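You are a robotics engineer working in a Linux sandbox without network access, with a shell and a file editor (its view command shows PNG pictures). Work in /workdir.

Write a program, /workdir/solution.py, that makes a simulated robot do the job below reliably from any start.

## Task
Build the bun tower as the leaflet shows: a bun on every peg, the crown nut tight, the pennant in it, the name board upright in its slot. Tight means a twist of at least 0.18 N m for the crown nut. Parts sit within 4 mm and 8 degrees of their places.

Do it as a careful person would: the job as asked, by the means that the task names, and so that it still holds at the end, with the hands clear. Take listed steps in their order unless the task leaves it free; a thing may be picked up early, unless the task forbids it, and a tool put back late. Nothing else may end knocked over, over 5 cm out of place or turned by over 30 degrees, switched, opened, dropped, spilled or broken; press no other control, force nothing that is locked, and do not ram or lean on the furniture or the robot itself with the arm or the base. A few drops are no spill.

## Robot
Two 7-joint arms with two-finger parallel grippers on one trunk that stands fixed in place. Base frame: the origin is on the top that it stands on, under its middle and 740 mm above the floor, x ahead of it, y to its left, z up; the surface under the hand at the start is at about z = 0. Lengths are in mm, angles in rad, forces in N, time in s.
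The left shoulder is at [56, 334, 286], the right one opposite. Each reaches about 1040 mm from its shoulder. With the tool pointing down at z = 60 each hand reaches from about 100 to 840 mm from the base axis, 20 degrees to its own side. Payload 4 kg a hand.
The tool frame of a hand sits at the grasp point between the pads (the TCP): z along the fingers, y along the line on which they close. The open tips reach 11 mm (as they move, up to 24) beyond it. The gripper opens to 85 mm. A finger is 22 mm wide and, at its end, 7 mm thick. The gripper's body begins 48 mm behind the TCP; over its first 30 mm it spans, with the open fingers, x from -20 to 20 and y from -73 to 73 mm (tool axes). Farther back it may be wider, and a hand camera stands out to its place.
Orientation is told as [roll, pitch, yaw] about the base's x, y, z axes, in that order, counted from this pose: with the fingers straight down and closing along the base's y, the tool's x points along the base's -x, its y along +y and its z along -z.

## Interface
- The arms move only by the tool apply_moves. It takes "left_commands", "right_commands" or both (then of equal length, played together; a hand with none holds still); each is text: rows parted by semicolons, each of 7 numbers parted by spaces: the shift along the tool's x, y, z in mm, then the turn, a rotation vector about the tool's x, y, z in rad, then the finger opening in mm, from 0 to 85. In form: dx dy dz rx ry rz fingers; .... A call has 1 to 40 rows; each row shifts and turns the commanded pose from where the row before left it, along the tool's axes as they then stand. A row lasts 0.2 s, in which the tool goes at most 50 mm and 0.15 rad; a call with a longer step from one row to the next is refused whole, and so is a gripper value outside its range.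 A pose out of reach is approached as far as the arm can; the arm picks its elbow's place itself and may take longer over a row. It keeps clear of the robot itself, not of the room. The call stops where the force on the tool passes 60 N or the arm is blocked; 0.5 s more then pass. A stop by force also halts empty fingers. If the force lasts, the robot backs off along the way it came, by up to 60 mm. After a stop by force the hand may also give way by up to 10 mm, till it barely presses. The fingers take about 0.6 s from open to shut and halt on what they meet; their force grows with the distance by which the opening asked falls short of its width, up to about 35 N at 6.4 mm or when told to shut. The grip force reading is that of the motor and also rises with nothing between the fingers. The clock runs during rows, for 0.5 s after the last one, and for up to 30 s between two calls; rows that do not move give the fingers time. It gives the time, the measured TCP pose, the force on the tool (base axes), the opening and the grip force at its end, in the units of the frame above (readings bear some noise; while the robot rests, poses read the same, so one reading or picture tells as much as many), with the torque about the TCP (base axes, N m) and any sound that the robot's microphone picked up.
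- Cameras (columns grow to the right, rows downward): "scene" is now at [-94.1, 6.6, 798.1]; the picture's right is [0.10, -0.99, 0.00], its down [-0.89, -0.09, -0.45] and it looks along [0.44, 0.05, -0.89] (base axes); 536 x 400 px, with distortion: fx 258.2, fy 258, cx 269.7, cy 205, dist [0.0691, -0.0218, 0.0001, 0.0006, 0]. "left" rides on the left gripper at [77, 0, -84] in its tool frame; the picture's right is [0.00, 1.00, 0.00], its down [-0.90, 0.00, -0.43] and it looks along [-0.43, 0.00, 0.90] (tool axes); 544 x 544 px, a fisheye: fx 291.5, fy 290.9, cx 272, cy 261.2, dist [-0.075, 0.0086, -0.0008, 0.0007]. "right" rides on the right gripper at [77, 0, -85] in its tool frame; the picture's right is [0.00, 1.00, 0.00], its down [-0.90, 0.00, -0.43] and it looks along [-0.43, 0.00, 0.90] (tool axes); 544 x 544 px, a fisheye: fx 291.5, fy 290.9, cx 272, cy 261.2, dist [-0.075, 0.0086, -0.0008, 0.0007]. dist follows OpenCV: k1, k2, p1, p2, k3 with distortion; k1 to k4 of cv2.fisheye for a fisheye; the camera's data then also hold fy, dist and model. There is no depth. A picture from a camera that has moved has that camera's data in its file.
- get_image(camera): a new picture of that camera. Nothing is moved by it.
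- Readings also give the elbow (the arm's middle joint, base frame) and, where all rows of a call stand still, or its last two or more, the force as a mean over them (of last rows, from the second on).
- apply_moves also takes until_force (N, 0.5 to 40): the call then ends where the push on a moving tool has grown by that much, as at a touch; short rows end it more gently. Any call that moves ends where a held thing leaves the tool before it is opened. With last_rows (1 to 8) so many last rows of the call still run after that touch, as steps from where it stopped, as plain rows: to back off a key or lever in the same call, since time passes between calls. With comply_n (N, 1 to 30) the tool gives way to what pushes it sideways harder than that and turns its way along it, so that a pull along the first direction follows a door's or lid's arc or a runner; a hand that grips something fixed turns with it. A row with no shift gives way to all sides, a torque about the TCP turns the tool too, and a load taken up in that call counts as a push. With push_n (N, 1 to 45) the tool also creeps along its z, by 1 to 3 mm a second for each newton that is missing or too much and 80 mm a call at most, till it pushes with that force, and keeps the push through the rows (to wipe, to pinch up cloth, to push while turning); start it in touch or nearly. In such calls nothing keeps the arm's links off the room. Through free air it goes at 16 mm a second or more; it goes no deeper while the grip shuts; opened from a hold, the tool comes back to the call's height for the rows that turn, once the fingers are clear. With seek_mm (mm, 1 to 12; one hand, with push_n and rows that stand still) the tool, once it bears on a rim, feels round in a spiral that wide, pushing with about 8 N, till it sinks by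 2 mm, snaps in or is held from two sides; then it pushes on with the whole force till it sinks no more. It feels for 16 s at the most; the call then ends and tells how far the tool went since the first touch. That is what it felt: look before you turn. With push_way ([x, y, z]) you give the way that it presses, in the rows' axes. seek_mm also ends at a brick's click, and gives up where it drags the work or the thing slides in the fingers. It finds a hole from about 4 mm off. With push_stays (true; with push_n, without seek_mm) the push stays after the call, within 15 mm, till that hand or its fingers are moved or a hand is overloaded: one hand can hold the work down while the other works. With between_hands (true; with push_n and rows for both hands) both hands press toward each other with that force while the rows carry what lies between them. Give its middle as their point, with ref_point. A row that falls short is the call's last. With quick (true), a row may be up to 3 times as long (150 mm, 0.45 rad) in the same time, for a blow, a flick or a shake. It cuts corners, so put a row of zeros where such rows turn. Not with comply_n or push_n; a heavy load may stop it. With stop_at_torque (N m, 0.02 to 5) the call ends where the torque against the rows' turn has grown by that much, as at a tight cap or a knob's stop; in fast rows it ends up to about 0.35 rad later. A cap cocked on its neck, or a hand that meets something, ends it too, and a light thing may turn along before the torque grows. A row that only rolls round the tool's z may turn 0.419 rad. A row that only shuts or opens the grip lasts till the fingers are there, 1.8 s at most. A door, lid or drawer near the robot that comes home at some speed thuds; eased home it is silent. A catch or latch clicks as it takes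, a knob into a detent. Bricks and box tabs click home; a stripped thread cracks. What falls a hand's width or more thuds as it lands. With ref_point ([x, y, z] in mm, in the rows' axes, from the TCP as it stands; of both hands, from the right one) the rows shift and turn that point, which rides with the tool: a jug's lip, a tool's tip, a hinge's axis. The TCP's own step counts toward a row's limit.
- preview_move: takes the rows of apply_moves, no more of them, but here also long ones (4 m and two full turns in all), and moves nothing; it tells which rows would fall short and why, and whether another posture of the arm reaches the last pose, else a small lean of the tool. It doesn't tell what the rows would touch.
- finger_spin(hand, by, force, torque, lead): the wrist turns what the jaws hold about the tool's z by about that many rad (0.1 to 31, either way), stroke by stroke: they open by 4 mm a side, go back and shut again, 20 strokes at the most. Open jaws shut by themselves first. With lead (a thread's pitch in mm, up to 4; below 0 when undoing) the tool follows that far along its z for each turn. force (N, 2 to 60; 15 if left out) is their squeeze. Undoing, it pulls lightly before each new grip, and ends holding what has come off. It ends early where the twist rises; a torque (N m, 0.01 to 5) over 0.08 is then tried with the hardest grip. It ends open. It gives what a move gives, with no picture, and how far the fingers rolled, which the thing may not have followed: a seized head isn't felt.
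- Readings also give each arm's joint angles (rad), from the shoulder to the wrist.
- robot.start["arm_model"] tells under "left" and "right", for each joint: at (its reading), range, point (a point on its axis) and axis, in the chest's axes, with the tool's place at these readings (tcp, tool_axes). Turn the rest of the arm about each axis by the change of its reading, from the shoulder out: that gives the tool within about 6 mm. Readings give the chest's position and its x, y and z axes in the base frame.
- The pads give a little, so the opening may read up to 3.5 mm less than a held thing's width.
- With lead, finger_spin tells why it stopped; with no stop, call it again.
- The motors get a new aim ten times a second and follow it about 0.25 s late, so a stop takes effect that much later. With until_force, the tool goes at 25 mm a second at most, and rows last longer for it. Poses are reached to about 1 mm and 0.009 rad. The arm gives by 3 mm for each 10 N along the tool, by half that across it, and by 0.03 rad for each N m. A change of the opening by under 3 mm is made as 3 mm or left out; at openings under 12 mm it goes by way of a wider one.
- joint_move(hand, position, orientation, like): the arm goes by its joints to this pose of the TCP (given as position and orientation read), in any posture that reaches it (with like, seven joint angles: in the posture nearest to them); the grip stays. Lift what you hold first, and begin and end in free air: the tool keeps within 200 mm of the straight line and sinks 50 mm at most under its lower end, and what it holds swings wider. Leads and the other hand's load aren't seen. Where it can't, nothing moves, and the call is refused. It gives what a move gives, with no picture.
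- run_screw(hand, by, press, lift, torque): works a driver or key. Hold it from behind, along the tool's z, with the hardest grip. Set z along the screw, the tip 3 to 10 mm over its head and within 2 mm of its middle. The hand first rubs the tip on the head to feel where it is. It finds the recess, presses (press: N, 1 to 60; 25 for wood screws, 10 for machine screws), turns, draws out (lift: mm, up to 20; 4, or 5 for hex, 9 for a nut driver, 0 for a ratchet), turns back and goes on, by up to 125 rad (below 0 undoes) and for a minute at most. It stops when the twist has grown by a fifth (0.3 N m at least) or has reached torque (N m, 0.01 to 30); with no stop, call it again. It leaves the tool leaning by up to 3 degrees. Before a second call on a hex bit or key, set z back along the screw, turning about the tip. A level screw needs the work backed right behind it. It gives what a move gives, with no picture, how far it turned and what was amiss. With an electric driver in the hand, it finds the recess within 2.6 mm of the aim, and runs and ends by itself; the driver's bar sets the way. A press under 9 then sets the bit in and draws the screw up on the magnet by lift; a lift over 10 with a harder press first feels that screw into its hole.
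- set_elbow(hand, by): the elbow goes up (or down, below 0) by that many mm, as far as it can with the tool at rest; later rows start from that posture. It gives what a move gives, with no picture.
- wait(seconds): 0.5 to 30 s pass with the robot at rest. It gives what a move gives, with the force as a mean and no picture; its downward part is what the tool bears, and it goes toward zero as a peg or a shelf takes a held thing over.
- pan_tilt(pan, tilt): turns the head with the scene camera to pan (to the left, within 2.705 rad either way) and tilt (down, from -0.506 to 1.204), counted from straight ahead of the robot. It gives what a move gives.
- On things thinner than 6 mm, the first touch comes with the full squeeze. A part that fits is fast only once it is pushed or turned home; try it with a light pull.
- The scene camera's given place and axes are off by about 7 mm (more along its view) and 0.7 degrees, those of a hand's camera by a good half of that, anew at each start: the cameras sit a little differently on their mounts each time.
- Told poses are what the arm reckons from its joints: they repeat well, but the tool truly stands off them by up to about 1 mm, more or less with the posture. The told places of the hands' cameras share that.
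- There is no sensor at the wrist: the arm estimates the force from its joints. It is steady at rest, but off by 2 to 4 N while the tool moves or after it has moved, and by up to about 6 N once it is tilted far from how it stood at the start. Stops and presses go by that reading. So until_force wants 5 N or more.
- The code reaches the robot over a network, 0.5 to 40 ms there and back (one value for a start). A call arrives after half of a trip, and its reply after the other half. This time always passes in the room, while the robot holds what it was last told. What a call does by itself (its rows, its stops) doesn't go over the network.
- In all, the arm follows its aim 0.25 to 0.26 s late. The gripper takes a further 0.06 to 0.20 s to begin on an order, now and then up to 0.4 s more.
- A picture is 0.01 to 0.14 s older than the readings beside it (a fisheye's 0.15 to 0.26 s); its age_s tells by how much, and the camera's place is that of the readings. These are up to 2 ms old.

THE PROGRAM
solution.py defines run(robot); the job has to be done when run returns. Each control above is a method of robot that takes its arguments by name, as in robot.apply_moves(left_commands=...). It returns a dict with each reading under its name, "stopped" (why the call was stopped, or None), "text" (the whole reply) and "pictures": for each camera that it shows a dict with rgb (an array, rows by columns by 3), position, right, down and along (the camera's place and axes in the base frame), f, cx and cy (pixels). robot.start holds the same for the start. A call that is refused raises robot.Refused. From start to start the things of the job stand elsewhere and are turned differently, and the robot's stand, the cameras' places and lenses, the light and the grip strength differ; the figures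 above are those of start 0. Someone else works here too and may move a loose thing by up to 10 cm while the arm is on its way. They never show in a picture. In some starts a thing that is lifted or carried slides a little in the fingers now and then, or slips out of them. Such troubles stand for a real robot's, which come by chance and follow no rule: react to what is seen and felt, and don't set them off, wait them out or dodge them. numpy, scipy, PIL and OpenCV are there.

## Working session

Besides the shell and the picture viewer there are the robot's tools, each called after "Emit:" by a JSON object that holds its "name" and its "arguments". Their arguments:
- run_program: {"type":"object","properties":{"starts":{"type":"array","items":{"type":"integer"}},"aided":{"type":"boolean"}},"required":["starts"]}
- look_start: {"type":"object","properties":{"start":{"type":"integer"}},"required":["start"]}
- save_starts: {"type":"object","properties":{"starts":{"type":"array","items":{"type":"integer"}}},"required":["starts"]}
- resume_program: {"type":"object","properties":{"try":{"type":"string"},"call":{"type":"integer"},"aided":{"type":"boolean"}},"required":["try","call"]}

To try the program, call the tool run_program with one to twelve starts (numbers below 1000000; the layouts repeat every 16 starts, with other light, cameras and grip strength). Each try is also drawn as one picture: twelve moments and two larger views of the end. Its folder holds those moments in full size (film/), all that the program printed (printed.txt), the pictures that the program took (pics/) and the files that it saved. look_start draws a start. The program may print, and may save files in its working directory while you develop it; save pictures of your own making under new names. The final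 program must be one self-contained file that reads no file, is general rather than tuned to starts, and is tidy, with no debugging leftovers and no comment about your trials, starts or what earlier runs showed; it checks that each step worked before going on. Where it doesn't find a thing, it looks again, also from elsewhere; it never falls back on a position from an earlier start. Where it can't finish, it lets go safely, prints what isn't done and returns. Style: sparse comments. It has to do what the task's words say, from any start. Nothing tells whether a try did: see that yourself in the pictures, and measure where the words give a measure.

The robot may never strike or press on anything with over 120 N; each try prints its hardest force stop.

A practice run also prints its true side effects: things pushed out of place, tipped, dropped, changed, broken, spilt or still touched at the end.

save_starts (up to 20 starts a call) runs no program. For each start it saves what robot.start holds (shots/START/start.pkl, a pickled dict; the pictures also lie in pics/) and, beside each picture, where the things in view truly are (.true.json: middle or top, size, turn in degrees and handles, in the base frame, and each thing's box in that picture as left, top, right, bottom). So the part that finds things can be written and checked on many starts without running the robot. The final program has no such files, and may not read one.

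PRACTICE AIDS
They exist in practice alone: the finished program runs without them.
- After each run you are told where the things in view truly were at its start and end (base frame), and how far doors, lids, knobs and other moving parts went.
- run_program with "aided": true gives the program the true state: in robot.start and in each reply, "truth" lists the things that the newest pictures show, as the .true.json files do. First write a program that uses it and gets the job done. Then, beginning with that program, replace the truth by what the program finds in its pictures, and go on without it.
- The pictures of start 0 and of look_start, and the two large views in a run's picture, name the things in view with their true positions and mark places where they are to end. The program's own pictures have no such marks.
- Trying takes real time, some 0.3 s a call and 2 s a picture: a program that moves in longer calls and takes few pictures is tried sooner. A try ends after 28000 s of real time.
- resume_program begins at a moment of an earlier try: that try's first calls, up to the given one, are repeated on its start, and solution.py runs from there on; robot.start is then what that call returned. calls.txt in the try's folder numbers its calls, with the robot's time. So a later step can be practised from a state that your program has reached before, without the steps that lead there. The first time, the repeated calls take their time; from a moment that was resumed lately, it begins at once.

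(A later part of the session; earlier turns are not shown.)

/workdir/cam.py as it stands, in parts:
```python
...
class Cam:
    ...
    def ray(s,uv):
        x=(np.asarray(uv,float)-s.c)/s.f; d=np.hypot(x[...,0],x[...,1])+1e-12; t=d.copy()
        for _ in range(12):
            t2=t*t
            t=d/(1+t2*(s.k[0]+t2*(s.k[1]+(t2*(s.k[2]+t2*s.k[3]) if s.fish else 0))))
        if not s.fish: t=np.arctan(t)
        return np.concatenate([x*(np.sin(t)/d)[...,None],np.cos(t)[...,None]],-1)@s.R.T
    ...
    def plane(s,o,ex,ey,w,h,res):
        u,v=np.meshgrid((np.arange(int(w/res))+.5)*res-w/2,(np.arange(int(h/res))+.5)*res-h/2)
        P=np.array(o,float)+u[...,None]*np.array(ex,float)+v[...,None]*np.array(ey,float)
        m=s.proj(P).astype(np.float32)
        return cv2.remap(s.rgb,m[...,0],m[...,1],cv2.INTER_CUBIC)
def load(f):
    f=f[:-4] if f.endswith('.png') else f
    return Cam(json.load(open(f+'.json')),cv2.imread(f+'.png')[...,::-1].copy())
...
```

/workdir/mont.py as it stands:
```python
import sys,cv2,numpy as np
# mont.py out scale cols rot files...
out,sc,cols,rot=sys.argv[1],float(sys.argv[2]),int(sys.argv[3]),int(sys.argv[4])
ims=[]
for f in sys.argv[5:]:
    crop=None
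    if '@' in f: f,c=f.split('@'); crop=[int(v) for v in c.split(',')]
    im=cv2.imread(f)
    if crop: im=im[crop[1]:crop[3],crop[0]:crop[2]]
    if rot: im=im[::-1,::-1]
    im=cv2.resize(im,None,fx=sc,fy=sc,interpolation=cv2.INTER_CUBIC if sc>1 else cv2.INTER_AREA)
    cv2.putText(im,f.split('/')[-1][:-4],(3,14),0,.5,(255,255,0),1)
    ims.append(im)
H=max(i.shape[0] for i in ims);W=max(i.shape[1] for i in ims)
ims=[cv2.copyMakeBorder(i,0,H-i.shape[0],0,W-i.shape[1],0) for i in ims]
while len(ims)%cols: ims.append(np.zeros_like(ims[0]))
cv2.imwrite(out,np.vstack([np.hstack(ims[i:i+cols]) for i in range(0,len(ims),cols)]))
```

View /workdir/v/a.png

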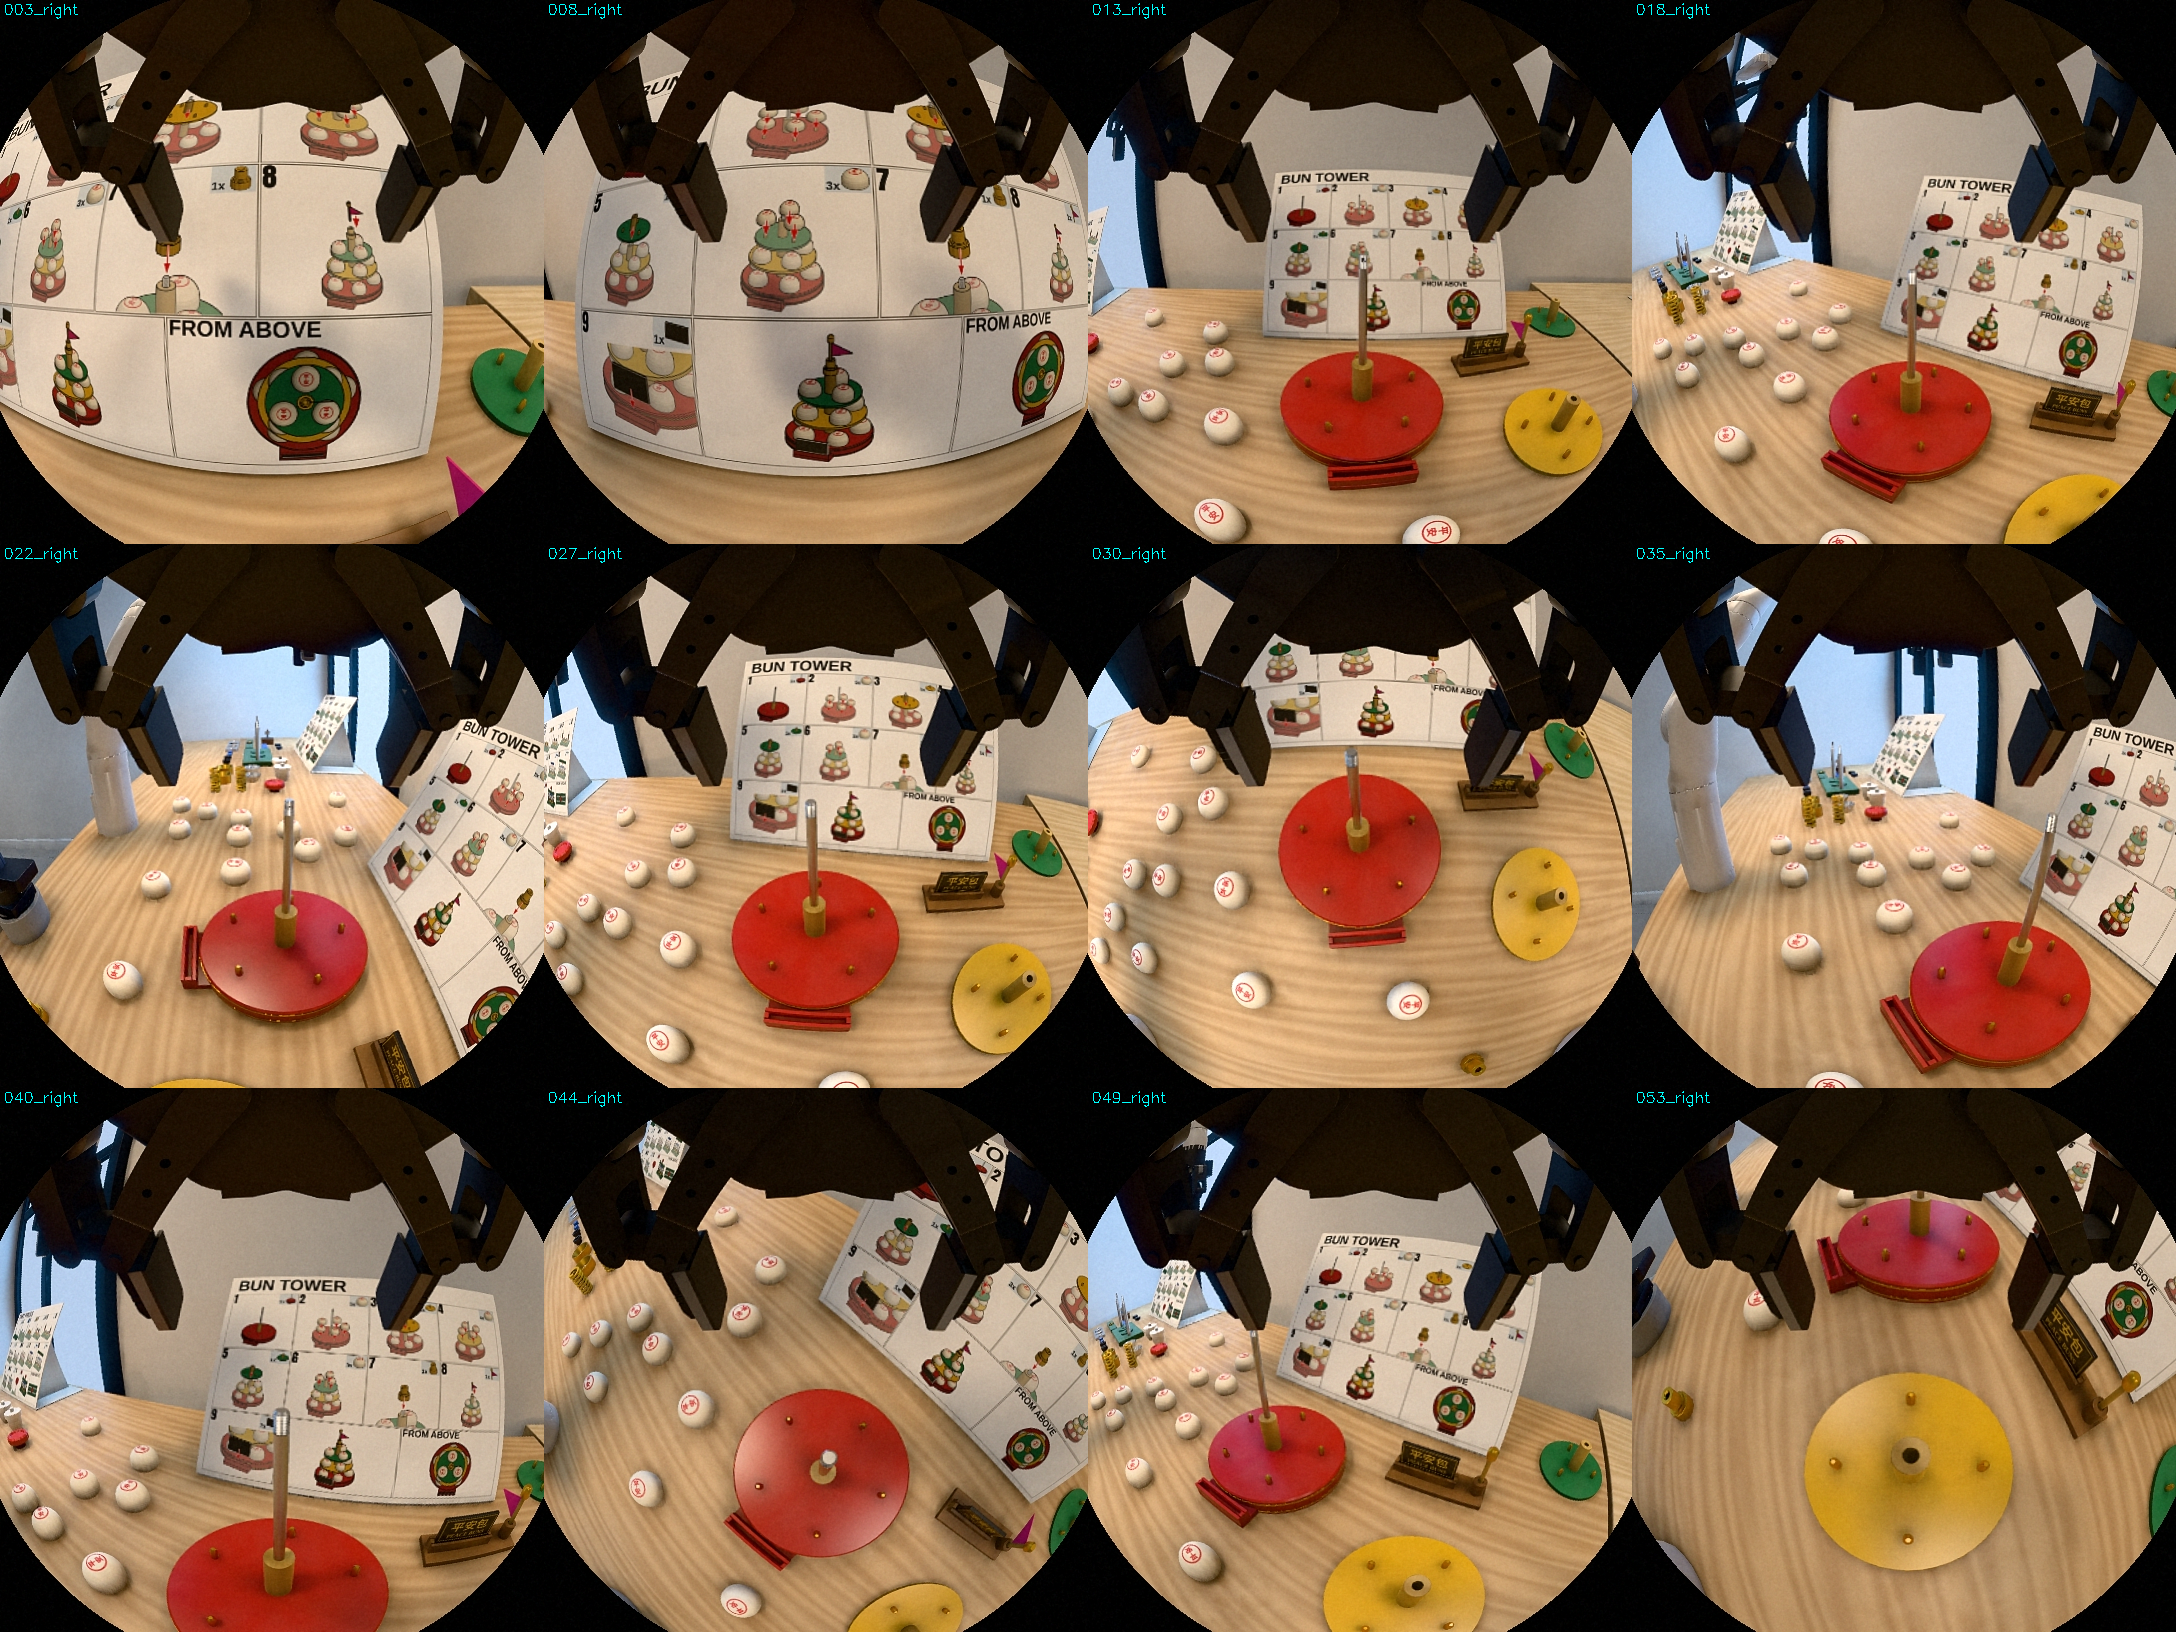

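View /workdir/v/b.png

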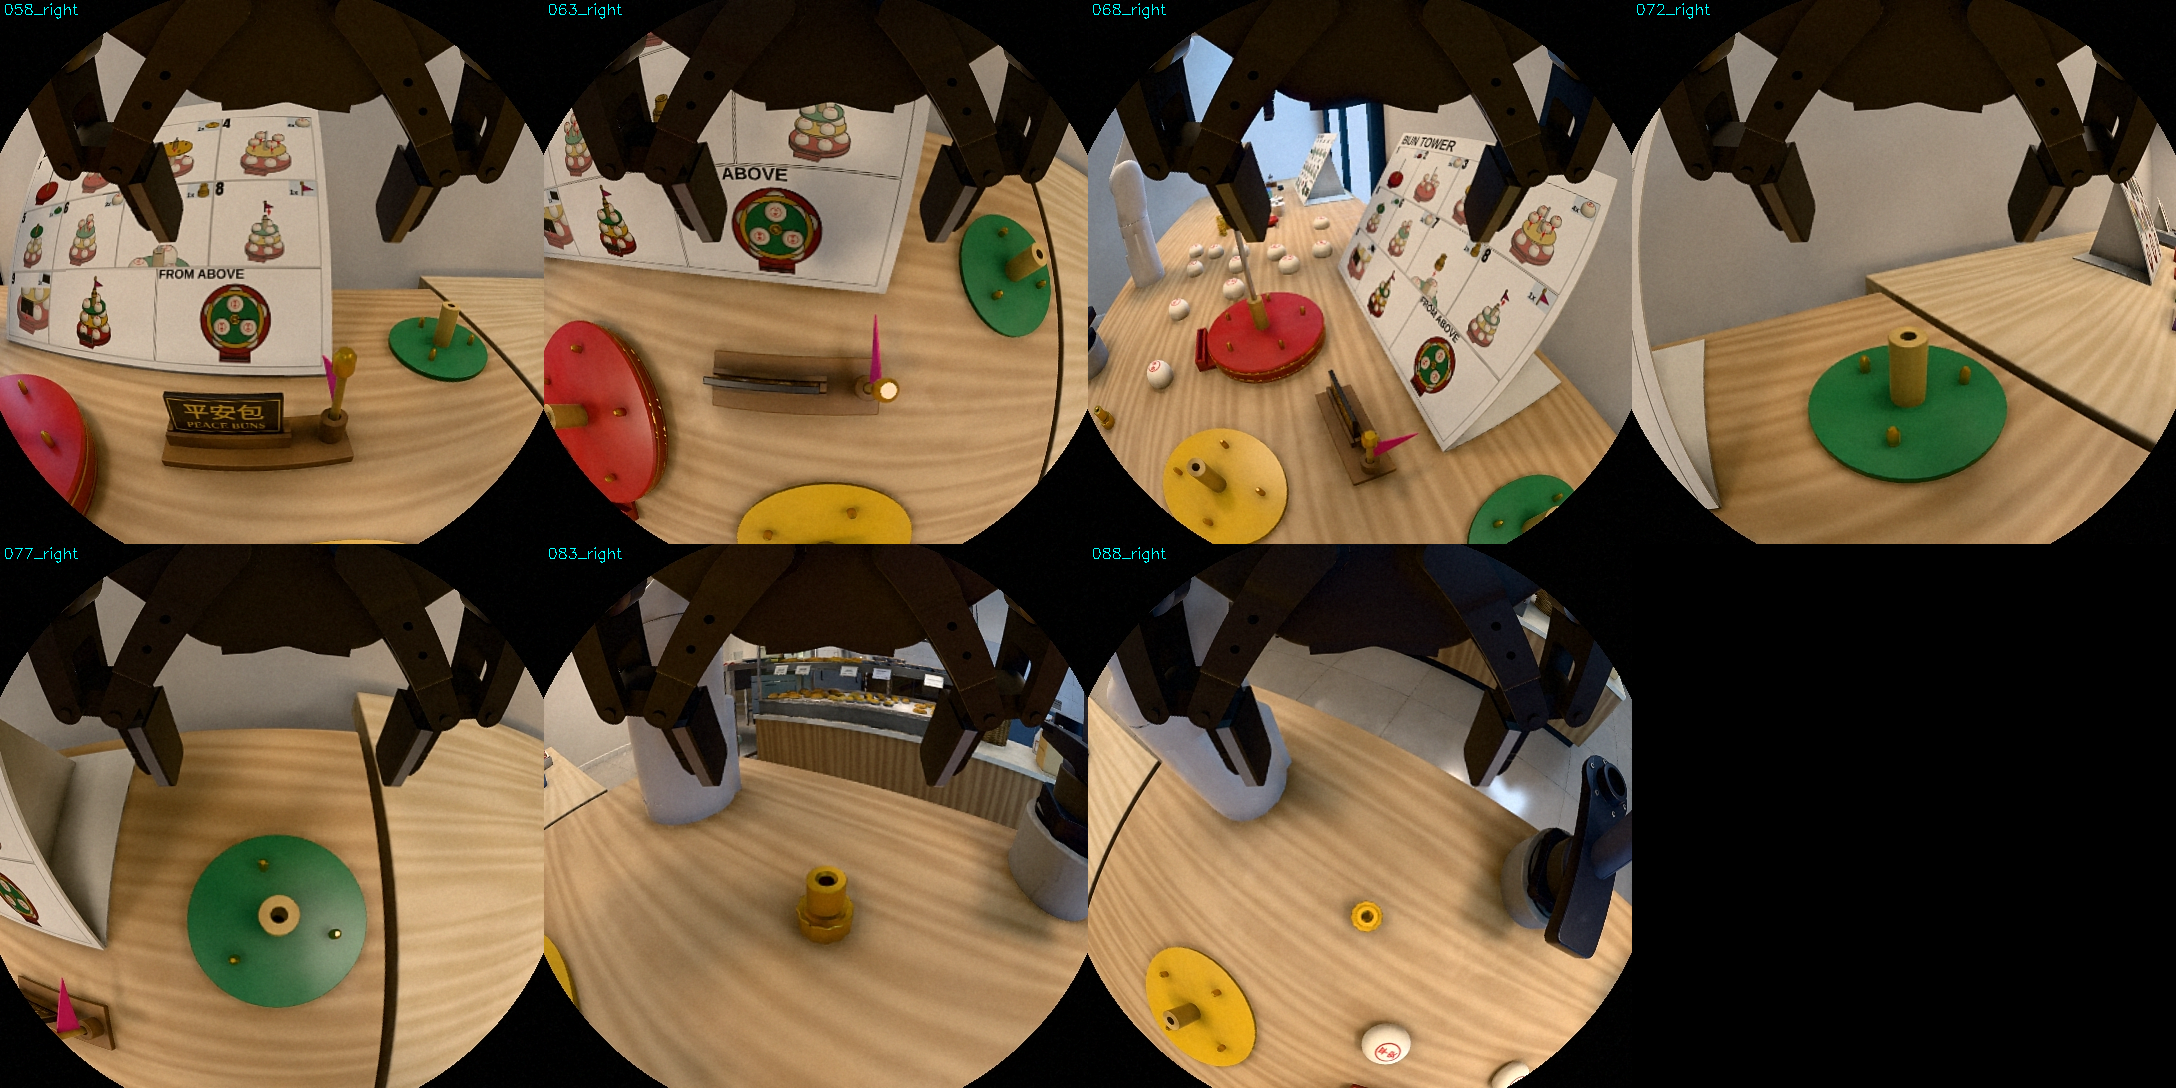

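```bash
cd /workdir; cat > ba.py <<'E'
from cam import *
import glob,itertools,sys
from scipy.optimize import least_squares
fs=sorted(glob.glob('runs/003_start0/pics/*_right.png'))[1:]+sorted(glob.glob('runs/004_start0/pics/*_right.png'))[1:]
cs=[load(f) for f in fs]
sift=cv2.SIFT_create(1500,contrastThreshold=0.02)
med=np.median([c.rgb.max(2) for c in cs],0); yy,xx=np.mgrid[:544,:544]
mask=cv2.erode(((med>70)&(np.hypot(xx-272,yy-261)<275)).astype(np.uint8),np.ones((13,13)))
ks=[]
for c in cs:
    k,d=sift.detectAndCompute(cv2.cvtColor(c.rgb,cv2.COLOR_RGB2GRAY),mask); ks.append((np.array([q.pt for q in k])-.25,d))
M=[]
for i,j in itertools.combinations(range(len(cs)),2):
    if np.linalg.norm(cs[i].p-cs[j].p)<40: continue
    m=[a for a,b in cv2.BFMatcher().knnMatch(ks[i][1],ks[j][1],k=2) if a.distance<.7*b.distance]
    if len(m)<8: continue
    a=ks[i][0][[q.queryIdx for q in m]];b=ks[j][0][[q.trainIdx for q in m]]
    M.append((i,j,a,b))
print(len(M),sum(len(m[2]) for m in M))
import copy
def adj(x,per=None):
    out=[]
    for n,c in enumerate(cs):
        d=copy.copy(c); d.p=c.p+c.R@x[:3]; d.R=c.R@Rot.from_rotvec(x[3:6]/1000).as_matrix()
        if len(x)>6: d.f=c.f+x[6]; d.c=c.c+x[7:9]; d.k=c.k+np.array([x[9]/1000,0,0,0])
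        if per is not None: d.p=d.p+per[n,:3]; d.R=Rot.from_rotvec(per[n,3:]/1000).as_matrix()@d.R
        out.append(d)
    return out
def res(x,per=None):
    c=adj(x,per);o=[]
    for i,j,a,b in M:
        ra,rb=c[i].ray(a),c[j].ray(b);t=c[j].p-c[i].p
        na,nb=np.cross(t,ra),np.cross(t,rb)
        o.append((na*rb).sum(1)/np.sqrt((na**2).sum(1)+(nb**2).sum(1))*290)
    return np.concatenate(o)
r=res(np.zeros(6));print('med',np.median(abs(r)))
for n in(6,10):
    s=least_squares(res,np.zeros(n),loss='cauchy',f_scale=1.5);s=least_squares(res,s.x,loss='cauchy',f_scale=.5);print(s.x.round(2),np.median(abs(s.fun)))
    if n==6: x6=s.x
    else: x10=s.x
for x0 in (x6,x10):
    n=len(x0)
    f=lambda v:np.concatenate([(lambda r:np.sign(r)*np.sqrt(np.log1p((r/.4)**2)))(res(v[:n],v[n:].reshape(-1,6)))*.5,(v[n:].reshape(-1,6)/[.6,.6,.6,1.5,1.5,1.5]).ravel()])
    s=least_squares(f,np.concatenate([x0,np.zeros(6*len(cs))]),max_nfev=12)
    per=s.x[n:].reshape(-1,6);print(s.x[:n].round(2),np.median(abs(res(s.x[:n],per))),per.std(0).round(2))
    if n==6: pickle.dump({f:c for f,c in zip(fs,adj(s.x[:n],per))},open('cal0.pkl','wb'))
E
time python3 ba.py
```

```text
322 22557
med 2.457804295440789
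[ 6.1   1.72  4.81 -7.33  0.95  2.02] 1.3288059686195783
[ 6.14  1.73  6.06 -5.82  8.55  1.98 -1.36  2.07 -0.29  3.64] 1.3198901340519935
[ 6.19  2.71  4.37 -6.25 -0.06  0.91] 0.49393798111447645 [0.66 0.44 0.4  1.28 2.13 1.  ]
[ 6.38  2.77  3.78 -6.94  3.    0.48  0.77  0.92  0.4  -0.18] 0.49088715115271736 [0.67 0.41 0.44 1.33 2.13 0.92]
real	5m17.476s
user	5m22.232s
sys	0m1.367s
```

```bash
cd /workdir; cat > g.py <<'E'
from cam import *
C={k.split('/')[1][:3]+'_'+k.split('/')[-1][:3]:v for k,v in pickle.load(open('cal0.pkl','rb')).items()}
def grid(im,w,h,res,o2,step):
    im=im.copy()
    for ax,(L,o) in enumerate(((w,o2[0]),(h,o2[1]))):
        for v in np.arange(np.ceil((o-L/2)/step)*step,o+L/2,step):
            k=int(round(((v-o) if ax==0 else (o-v))/res+L/2/res-.5))
            if not 0<=k<im.shape[1-ax]: continue
            sl=(slice(None,None,4),k) if ax==0 else (k,slice(None,None,4))
            im[sl]=(0,255,255)
            cv2.putText(im,str(int(v)),(k+2,10) if ax==0 else (2,k-2),0,.35,(0,0,255),1)
    return im
def top(c,x,y,z,w,h,res,step=10): return grid(c.plane([x,y,z],[1,0,0],[0,-1,0],w,h,res),w,h,res,(x,y),step)
def side(c,x,y,z,w,h,res,step=10,ex=None):
    d=np.array([x,y])-c.p[:2]; d/=np.linalg.norm(d)
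    return grid(c.plane([x,y,z],[d[1],-d[0],0] if ex is None else ex,[0,0,-1],w,h,res),w,h,res,(0,z),step)
def save(n,rows):
    R=[]
    for r in rows:
        H=max(i.shape[0] for i in r); R.append(np.hstack([cv2.copyMakeBorder(i,0,H-i.shape[0],0,3,0) for i in r]))
    W=max(r.shape[1] for r in R)
    cv2.imwrite(n,np.vstack([cv2.copyMakeBorder(r,0,3,0,W-r.shape[1],0) for r in R])[...,::-1])
E
python3 -c "
from g import *
save('v/a.png',[[top(C['004_044'],390,-12,20,240,220,.33,20),side(C['004_013'],394.5,-11,95,120,200,.25),side(C['004_040'],394.5,-11,150,50,80,.1,5)],
[top(C['004_053'],315,-244,5,170,170,.33,10),side(C['004_072'],580,-403,30,140,100,.2,5),side(C['004_083'],109,-156,20,50,50,.1,5)]])
"

```

```text
(no output)
```

View /workdir/v/a.png

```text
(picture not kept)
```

```bash
cd /workdir; python3 -c "
from g import *
def uv(x,y,i,j): return np.array([543.-(x-544*i),543.-(y-544*j)])
print('nut top',tri([C['004_083'],C['004_088']],[uv(826,879,1,1),uv(1367,916,2,1)]))
o=np.array([539.,-170,0]); up=np.array([163.,0,263]); up/=np.linalg.norm(up)
a=C['004_003'].plane(o+up*45+[0,-20,0],[0,-1,0],-up,100,100,.2)
b=C['004_008'].plane(o+up*45+[0,140,0],[0,-1,0],-up,80,100,.2)
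c=C['004_008'].plane(o+up*45+[0,270,0],[0,-1,0],-up,90,100,.2)
t=np.radians(5); 
save('v/a.png',[[a,b,c],[top(C['004_063'],480,-212,28,90,140,.2),side(C['004_058'],478,-212,40,140,100,.2,5,ex=[np.sin(np.radians(4)),-1,0]),top(C['004_022'],292,-20,20,50,100,.15,5)]])
"

```

```text
nut top [ 112.18698038 -148.65314053   31.43512879]
```

View /workdir/v/a.png

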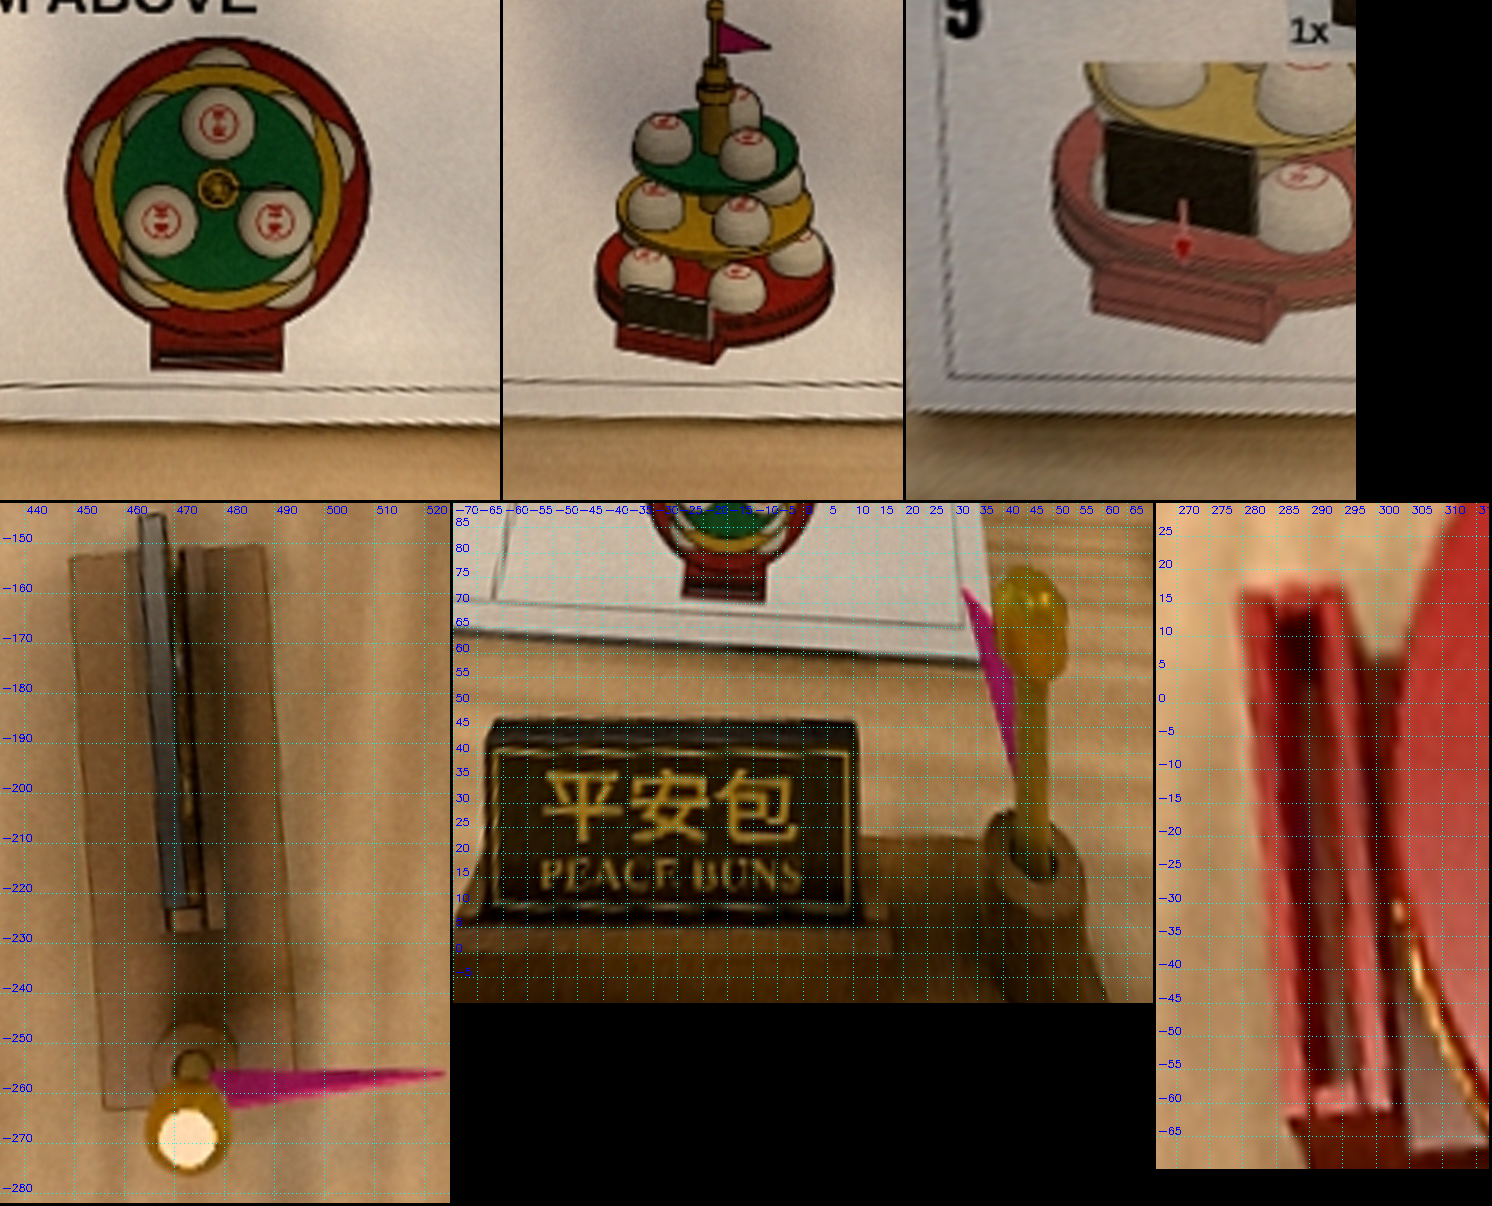

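```bash
cd /workdir
cat > base0.py <<'E'
import time
import numpy as np, cv2
from scipy.spatial.transform import Rotation as Rot
R0=np.diag([-1.,1.,-1.])
LOG=open('log.txt','w',buffering=1)
def log(*a): print(*a,file=LOG)
def ori(r): return Rot.from_euler('xyz',r).as_matrix()@R0
def rpy(R): return Rot.from_matrix(R@R0).as_euler('xyz')
class Bot:
    def __init__(s,robot):
        s.r=robot; s.last=robot.start
        s.gap={h:85 for h in('left','right')}
        s.cmd={h:s.pose(h) for h in s.gap}
    def pose(s,h): return np.array(s.last[h+'_position']),ori(s.last[h+'_orientation'])
    def rows(s,h,p,R,gap=None,step=45,turn=.14,hold=0):
        p0,Ra=s.cmd[h]
        gap=s.gap[h] if gap is None else gap
        s.gap[h]=gap
        rv=Rot.from_matrix(Ra.T@R).as_rotvec()
        n=int(max(1,np.ceil(np.linalg.norm(p-p0)/step),np.ceil(np.linalg.norm(rv)/turn)))
        out=[];Rc=Ra
        for i in range(n):
            d=Rc.T@(p-p0)/n
            out.append(' '.join(f'{v:.5f}' for v in [*d,*(rv/n),gap]))
            Rc=Rc@Rot.from_rotvec(rv/n).as_matrix()
        s.cmd[h]=(p,R)
        return out+[f'0 0 0 0 0 0 {gap}']*hold
    def go(s,h,p=None,R=None,gap=None,step=45,turn=.14,hold=0,**k):
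        p=s.cmd[h][0] if p is None else np.array(p,float); R=s.cmd[h][1] if R is None else R
        rows=s.rows(h,p,R,gap,step,turn,hold)
        for i in range(0,len(rows),40):
            t=time.time()
            s.last=s.r.apply_moves(**{h+'_commands':';'.join(rows[i:i+40])},**k)
        q,Q=s.pose(h)
        log(h[0],np.round(p,1),'err',np.round(q-p,1),np.round(Rot.from_matrix(Q@R.T).as_rotvec()*1000).astype(int),'F',s.last[h+'_force'],'g',s.last[h+'_finger_gap'],s.last[h+'_finger_force'],s.last['stopped'] or '','t',s.last['t'],round(time.time()-t,1))
        if s.last['stopped']: s.cmd[h]=s.pose(h); log('   ',[l for l in s.last['text'].split('\n') if not l.startswith(('left','right','chest','head','t:'))])
        return s.last
    def rel(s,h,d,**k): return s.go(h,s.cmd[h][0]+d,**k)
    def pic(s,h): return s.r.get_image(camera=h)
E
cat base0.py > solution.py; cat >> solution.py <<'E'
def run(robot):
    b=Bot(robot)
    h='right'
    D=ori([0,0,0])
    b.go(h,[230,-160,300],D); b.go(h,[200,-170,80])
    for d in ([0,0,0],[0,0,0],[.3,0,0],[.3,0,0],[.3,0,0],[.3,0,0],[-.5,0,0],[-.5,0,0],[0,1,0],[0,-1,0],[0,0,-1],[0,0,1],[0,0,-10]): b.rel(h,d)
    for g in (85,68,44,22,0):
        b.go(h,[200,-170,40],gap=g,hold=4); b.pic(h)
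        b.go(h,[200,-170,0],step=2,until_force=6)
    b.go(h,[200,-170,90],gap=70); b.go(h,[216,-65,90]); b.pic(h)
    b.go(h,[216,-65,26]); b.pic(h)
    for g in (50,47,44,41,38): b.go(h,gap=g,hold=3)
    b.pic(h)
    b.go(h,[216,-65,120]); b.pic(h)
    b.go(h,[250,-65,330]); b.go(h,[300,-40,380],ori([1.3,0,0]))
    b.go('left',[300,90,330],ori([-1.2,0,0]))
    b.pic('left'); b.pic(h)
    t=time.time(); r=robot.preview_move(right_commands='0 0 0 0 0 3 38; 0 0 900 0 0 0 38'); log(r['text'],time.time()-t)
    t=time.time(); r=robot.preview_move(right_commands='0 0 0 0 0 -3 38; 0 0 100 0 0 0 38'); log(r['text'],time.time()-t, {k:v for k,v in r.items() if k not in('text','truth')})
E
```

```text
(no output)
```

Emit:
{"name": "run_program", "arguments": {"starts": [0]}}

```text
start 0: the program ran to its end; ended at 61 s after 50 calls; force stops 0; side effects: none; picture: runs/005_start0/film.png
truly, at the start (base frame, mm): bun tower base middle [384.0, -12.0, 92.0], turned -85.0 degrees; wide tower tier middle [315.0, -244.0, 26.0], turned -62.0 degrees; small tower tier middle [580.0, -403.0, 26.0], turned 44.0 degrees; model bun middle [341.0, 328.0, 16.0], turned -162.0 degrees; model bun middle [217.0, 109.0, 16.0], turned -27.0 degrees; model bun middle [265.0, 371.0, 16.0], turned -176.0 degrees; model bun middle [337.0, 140.0, 16.0], turned 77.0 degrees; model bun middle [195.0, 417.0, 16.0], turned 80.0 degrees; model bun middle [455.0, 193.0, 16.0], turned -79.0 degrees; model bun middle [339.0, 252.0, 16.0], turned -21.0 degrees; model bun middle [219.0, 287.0, 16.0], turned -28.0 degrees; model bun middle [216.0, -65.0, 16.0], turned 177.0 degrees; model bun middle [433.0, 272.0, 16.0], turned -22.0 degrees; model bun middle [570.0, 419.0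, 16.0], turned 172.0 degrees; model bun middle [536.0, 237.0, 16.0], turned -3.0 degrees; pennant middle [494.0, -254.0, 43.0], turned 4.0 degrees
truly, at the end (base frame, mm): bun tower base middle [384.0, -12.0, 92.0], turned -85.0 degrees; wide tower tier middle [315.0, -244.0, 26.0], turned -62.0 degrees; small tower tier middle [580.0, -403.0, 26.0], turned 44.0 degrees; model bun middle [341.0, 328.0, 16.0], turned -162.0 degrees; model bun middle [217.0, 109.0, 16.0], turned -27.0 degrees; model bun middle [265.0, 371.0, 16.0], turned -176.0 degrees; model bun middle [337.0, 140.0, 16.0], turned 77.0 degrees; model bun middle [195.0, 417.0, 16.0], turned 80.0 degrees; model bun middle [455.0, 193.0, 16.0], turned -79.0 degrees; model bun middle [339.0, 252.0, 16.0], turned -21.0 degrees; model bun middle [219.0, 287.0, 16.0], turned -28.0 degrees; model bun middle [216.0, -65.0, 16.0], turned 177.0 degrees; model bun middle [433.0, 272.0, 16.0], turned -22.0 degrees; model bun middle [570.0, 419.0, 16.0], turned 172.0 degrees; model bun middle [536.0, 237.0, 16.0], turned -3.0 degrees; pennant middle [494.0, -254.0, 43.0], turned 4.0 degrees
```

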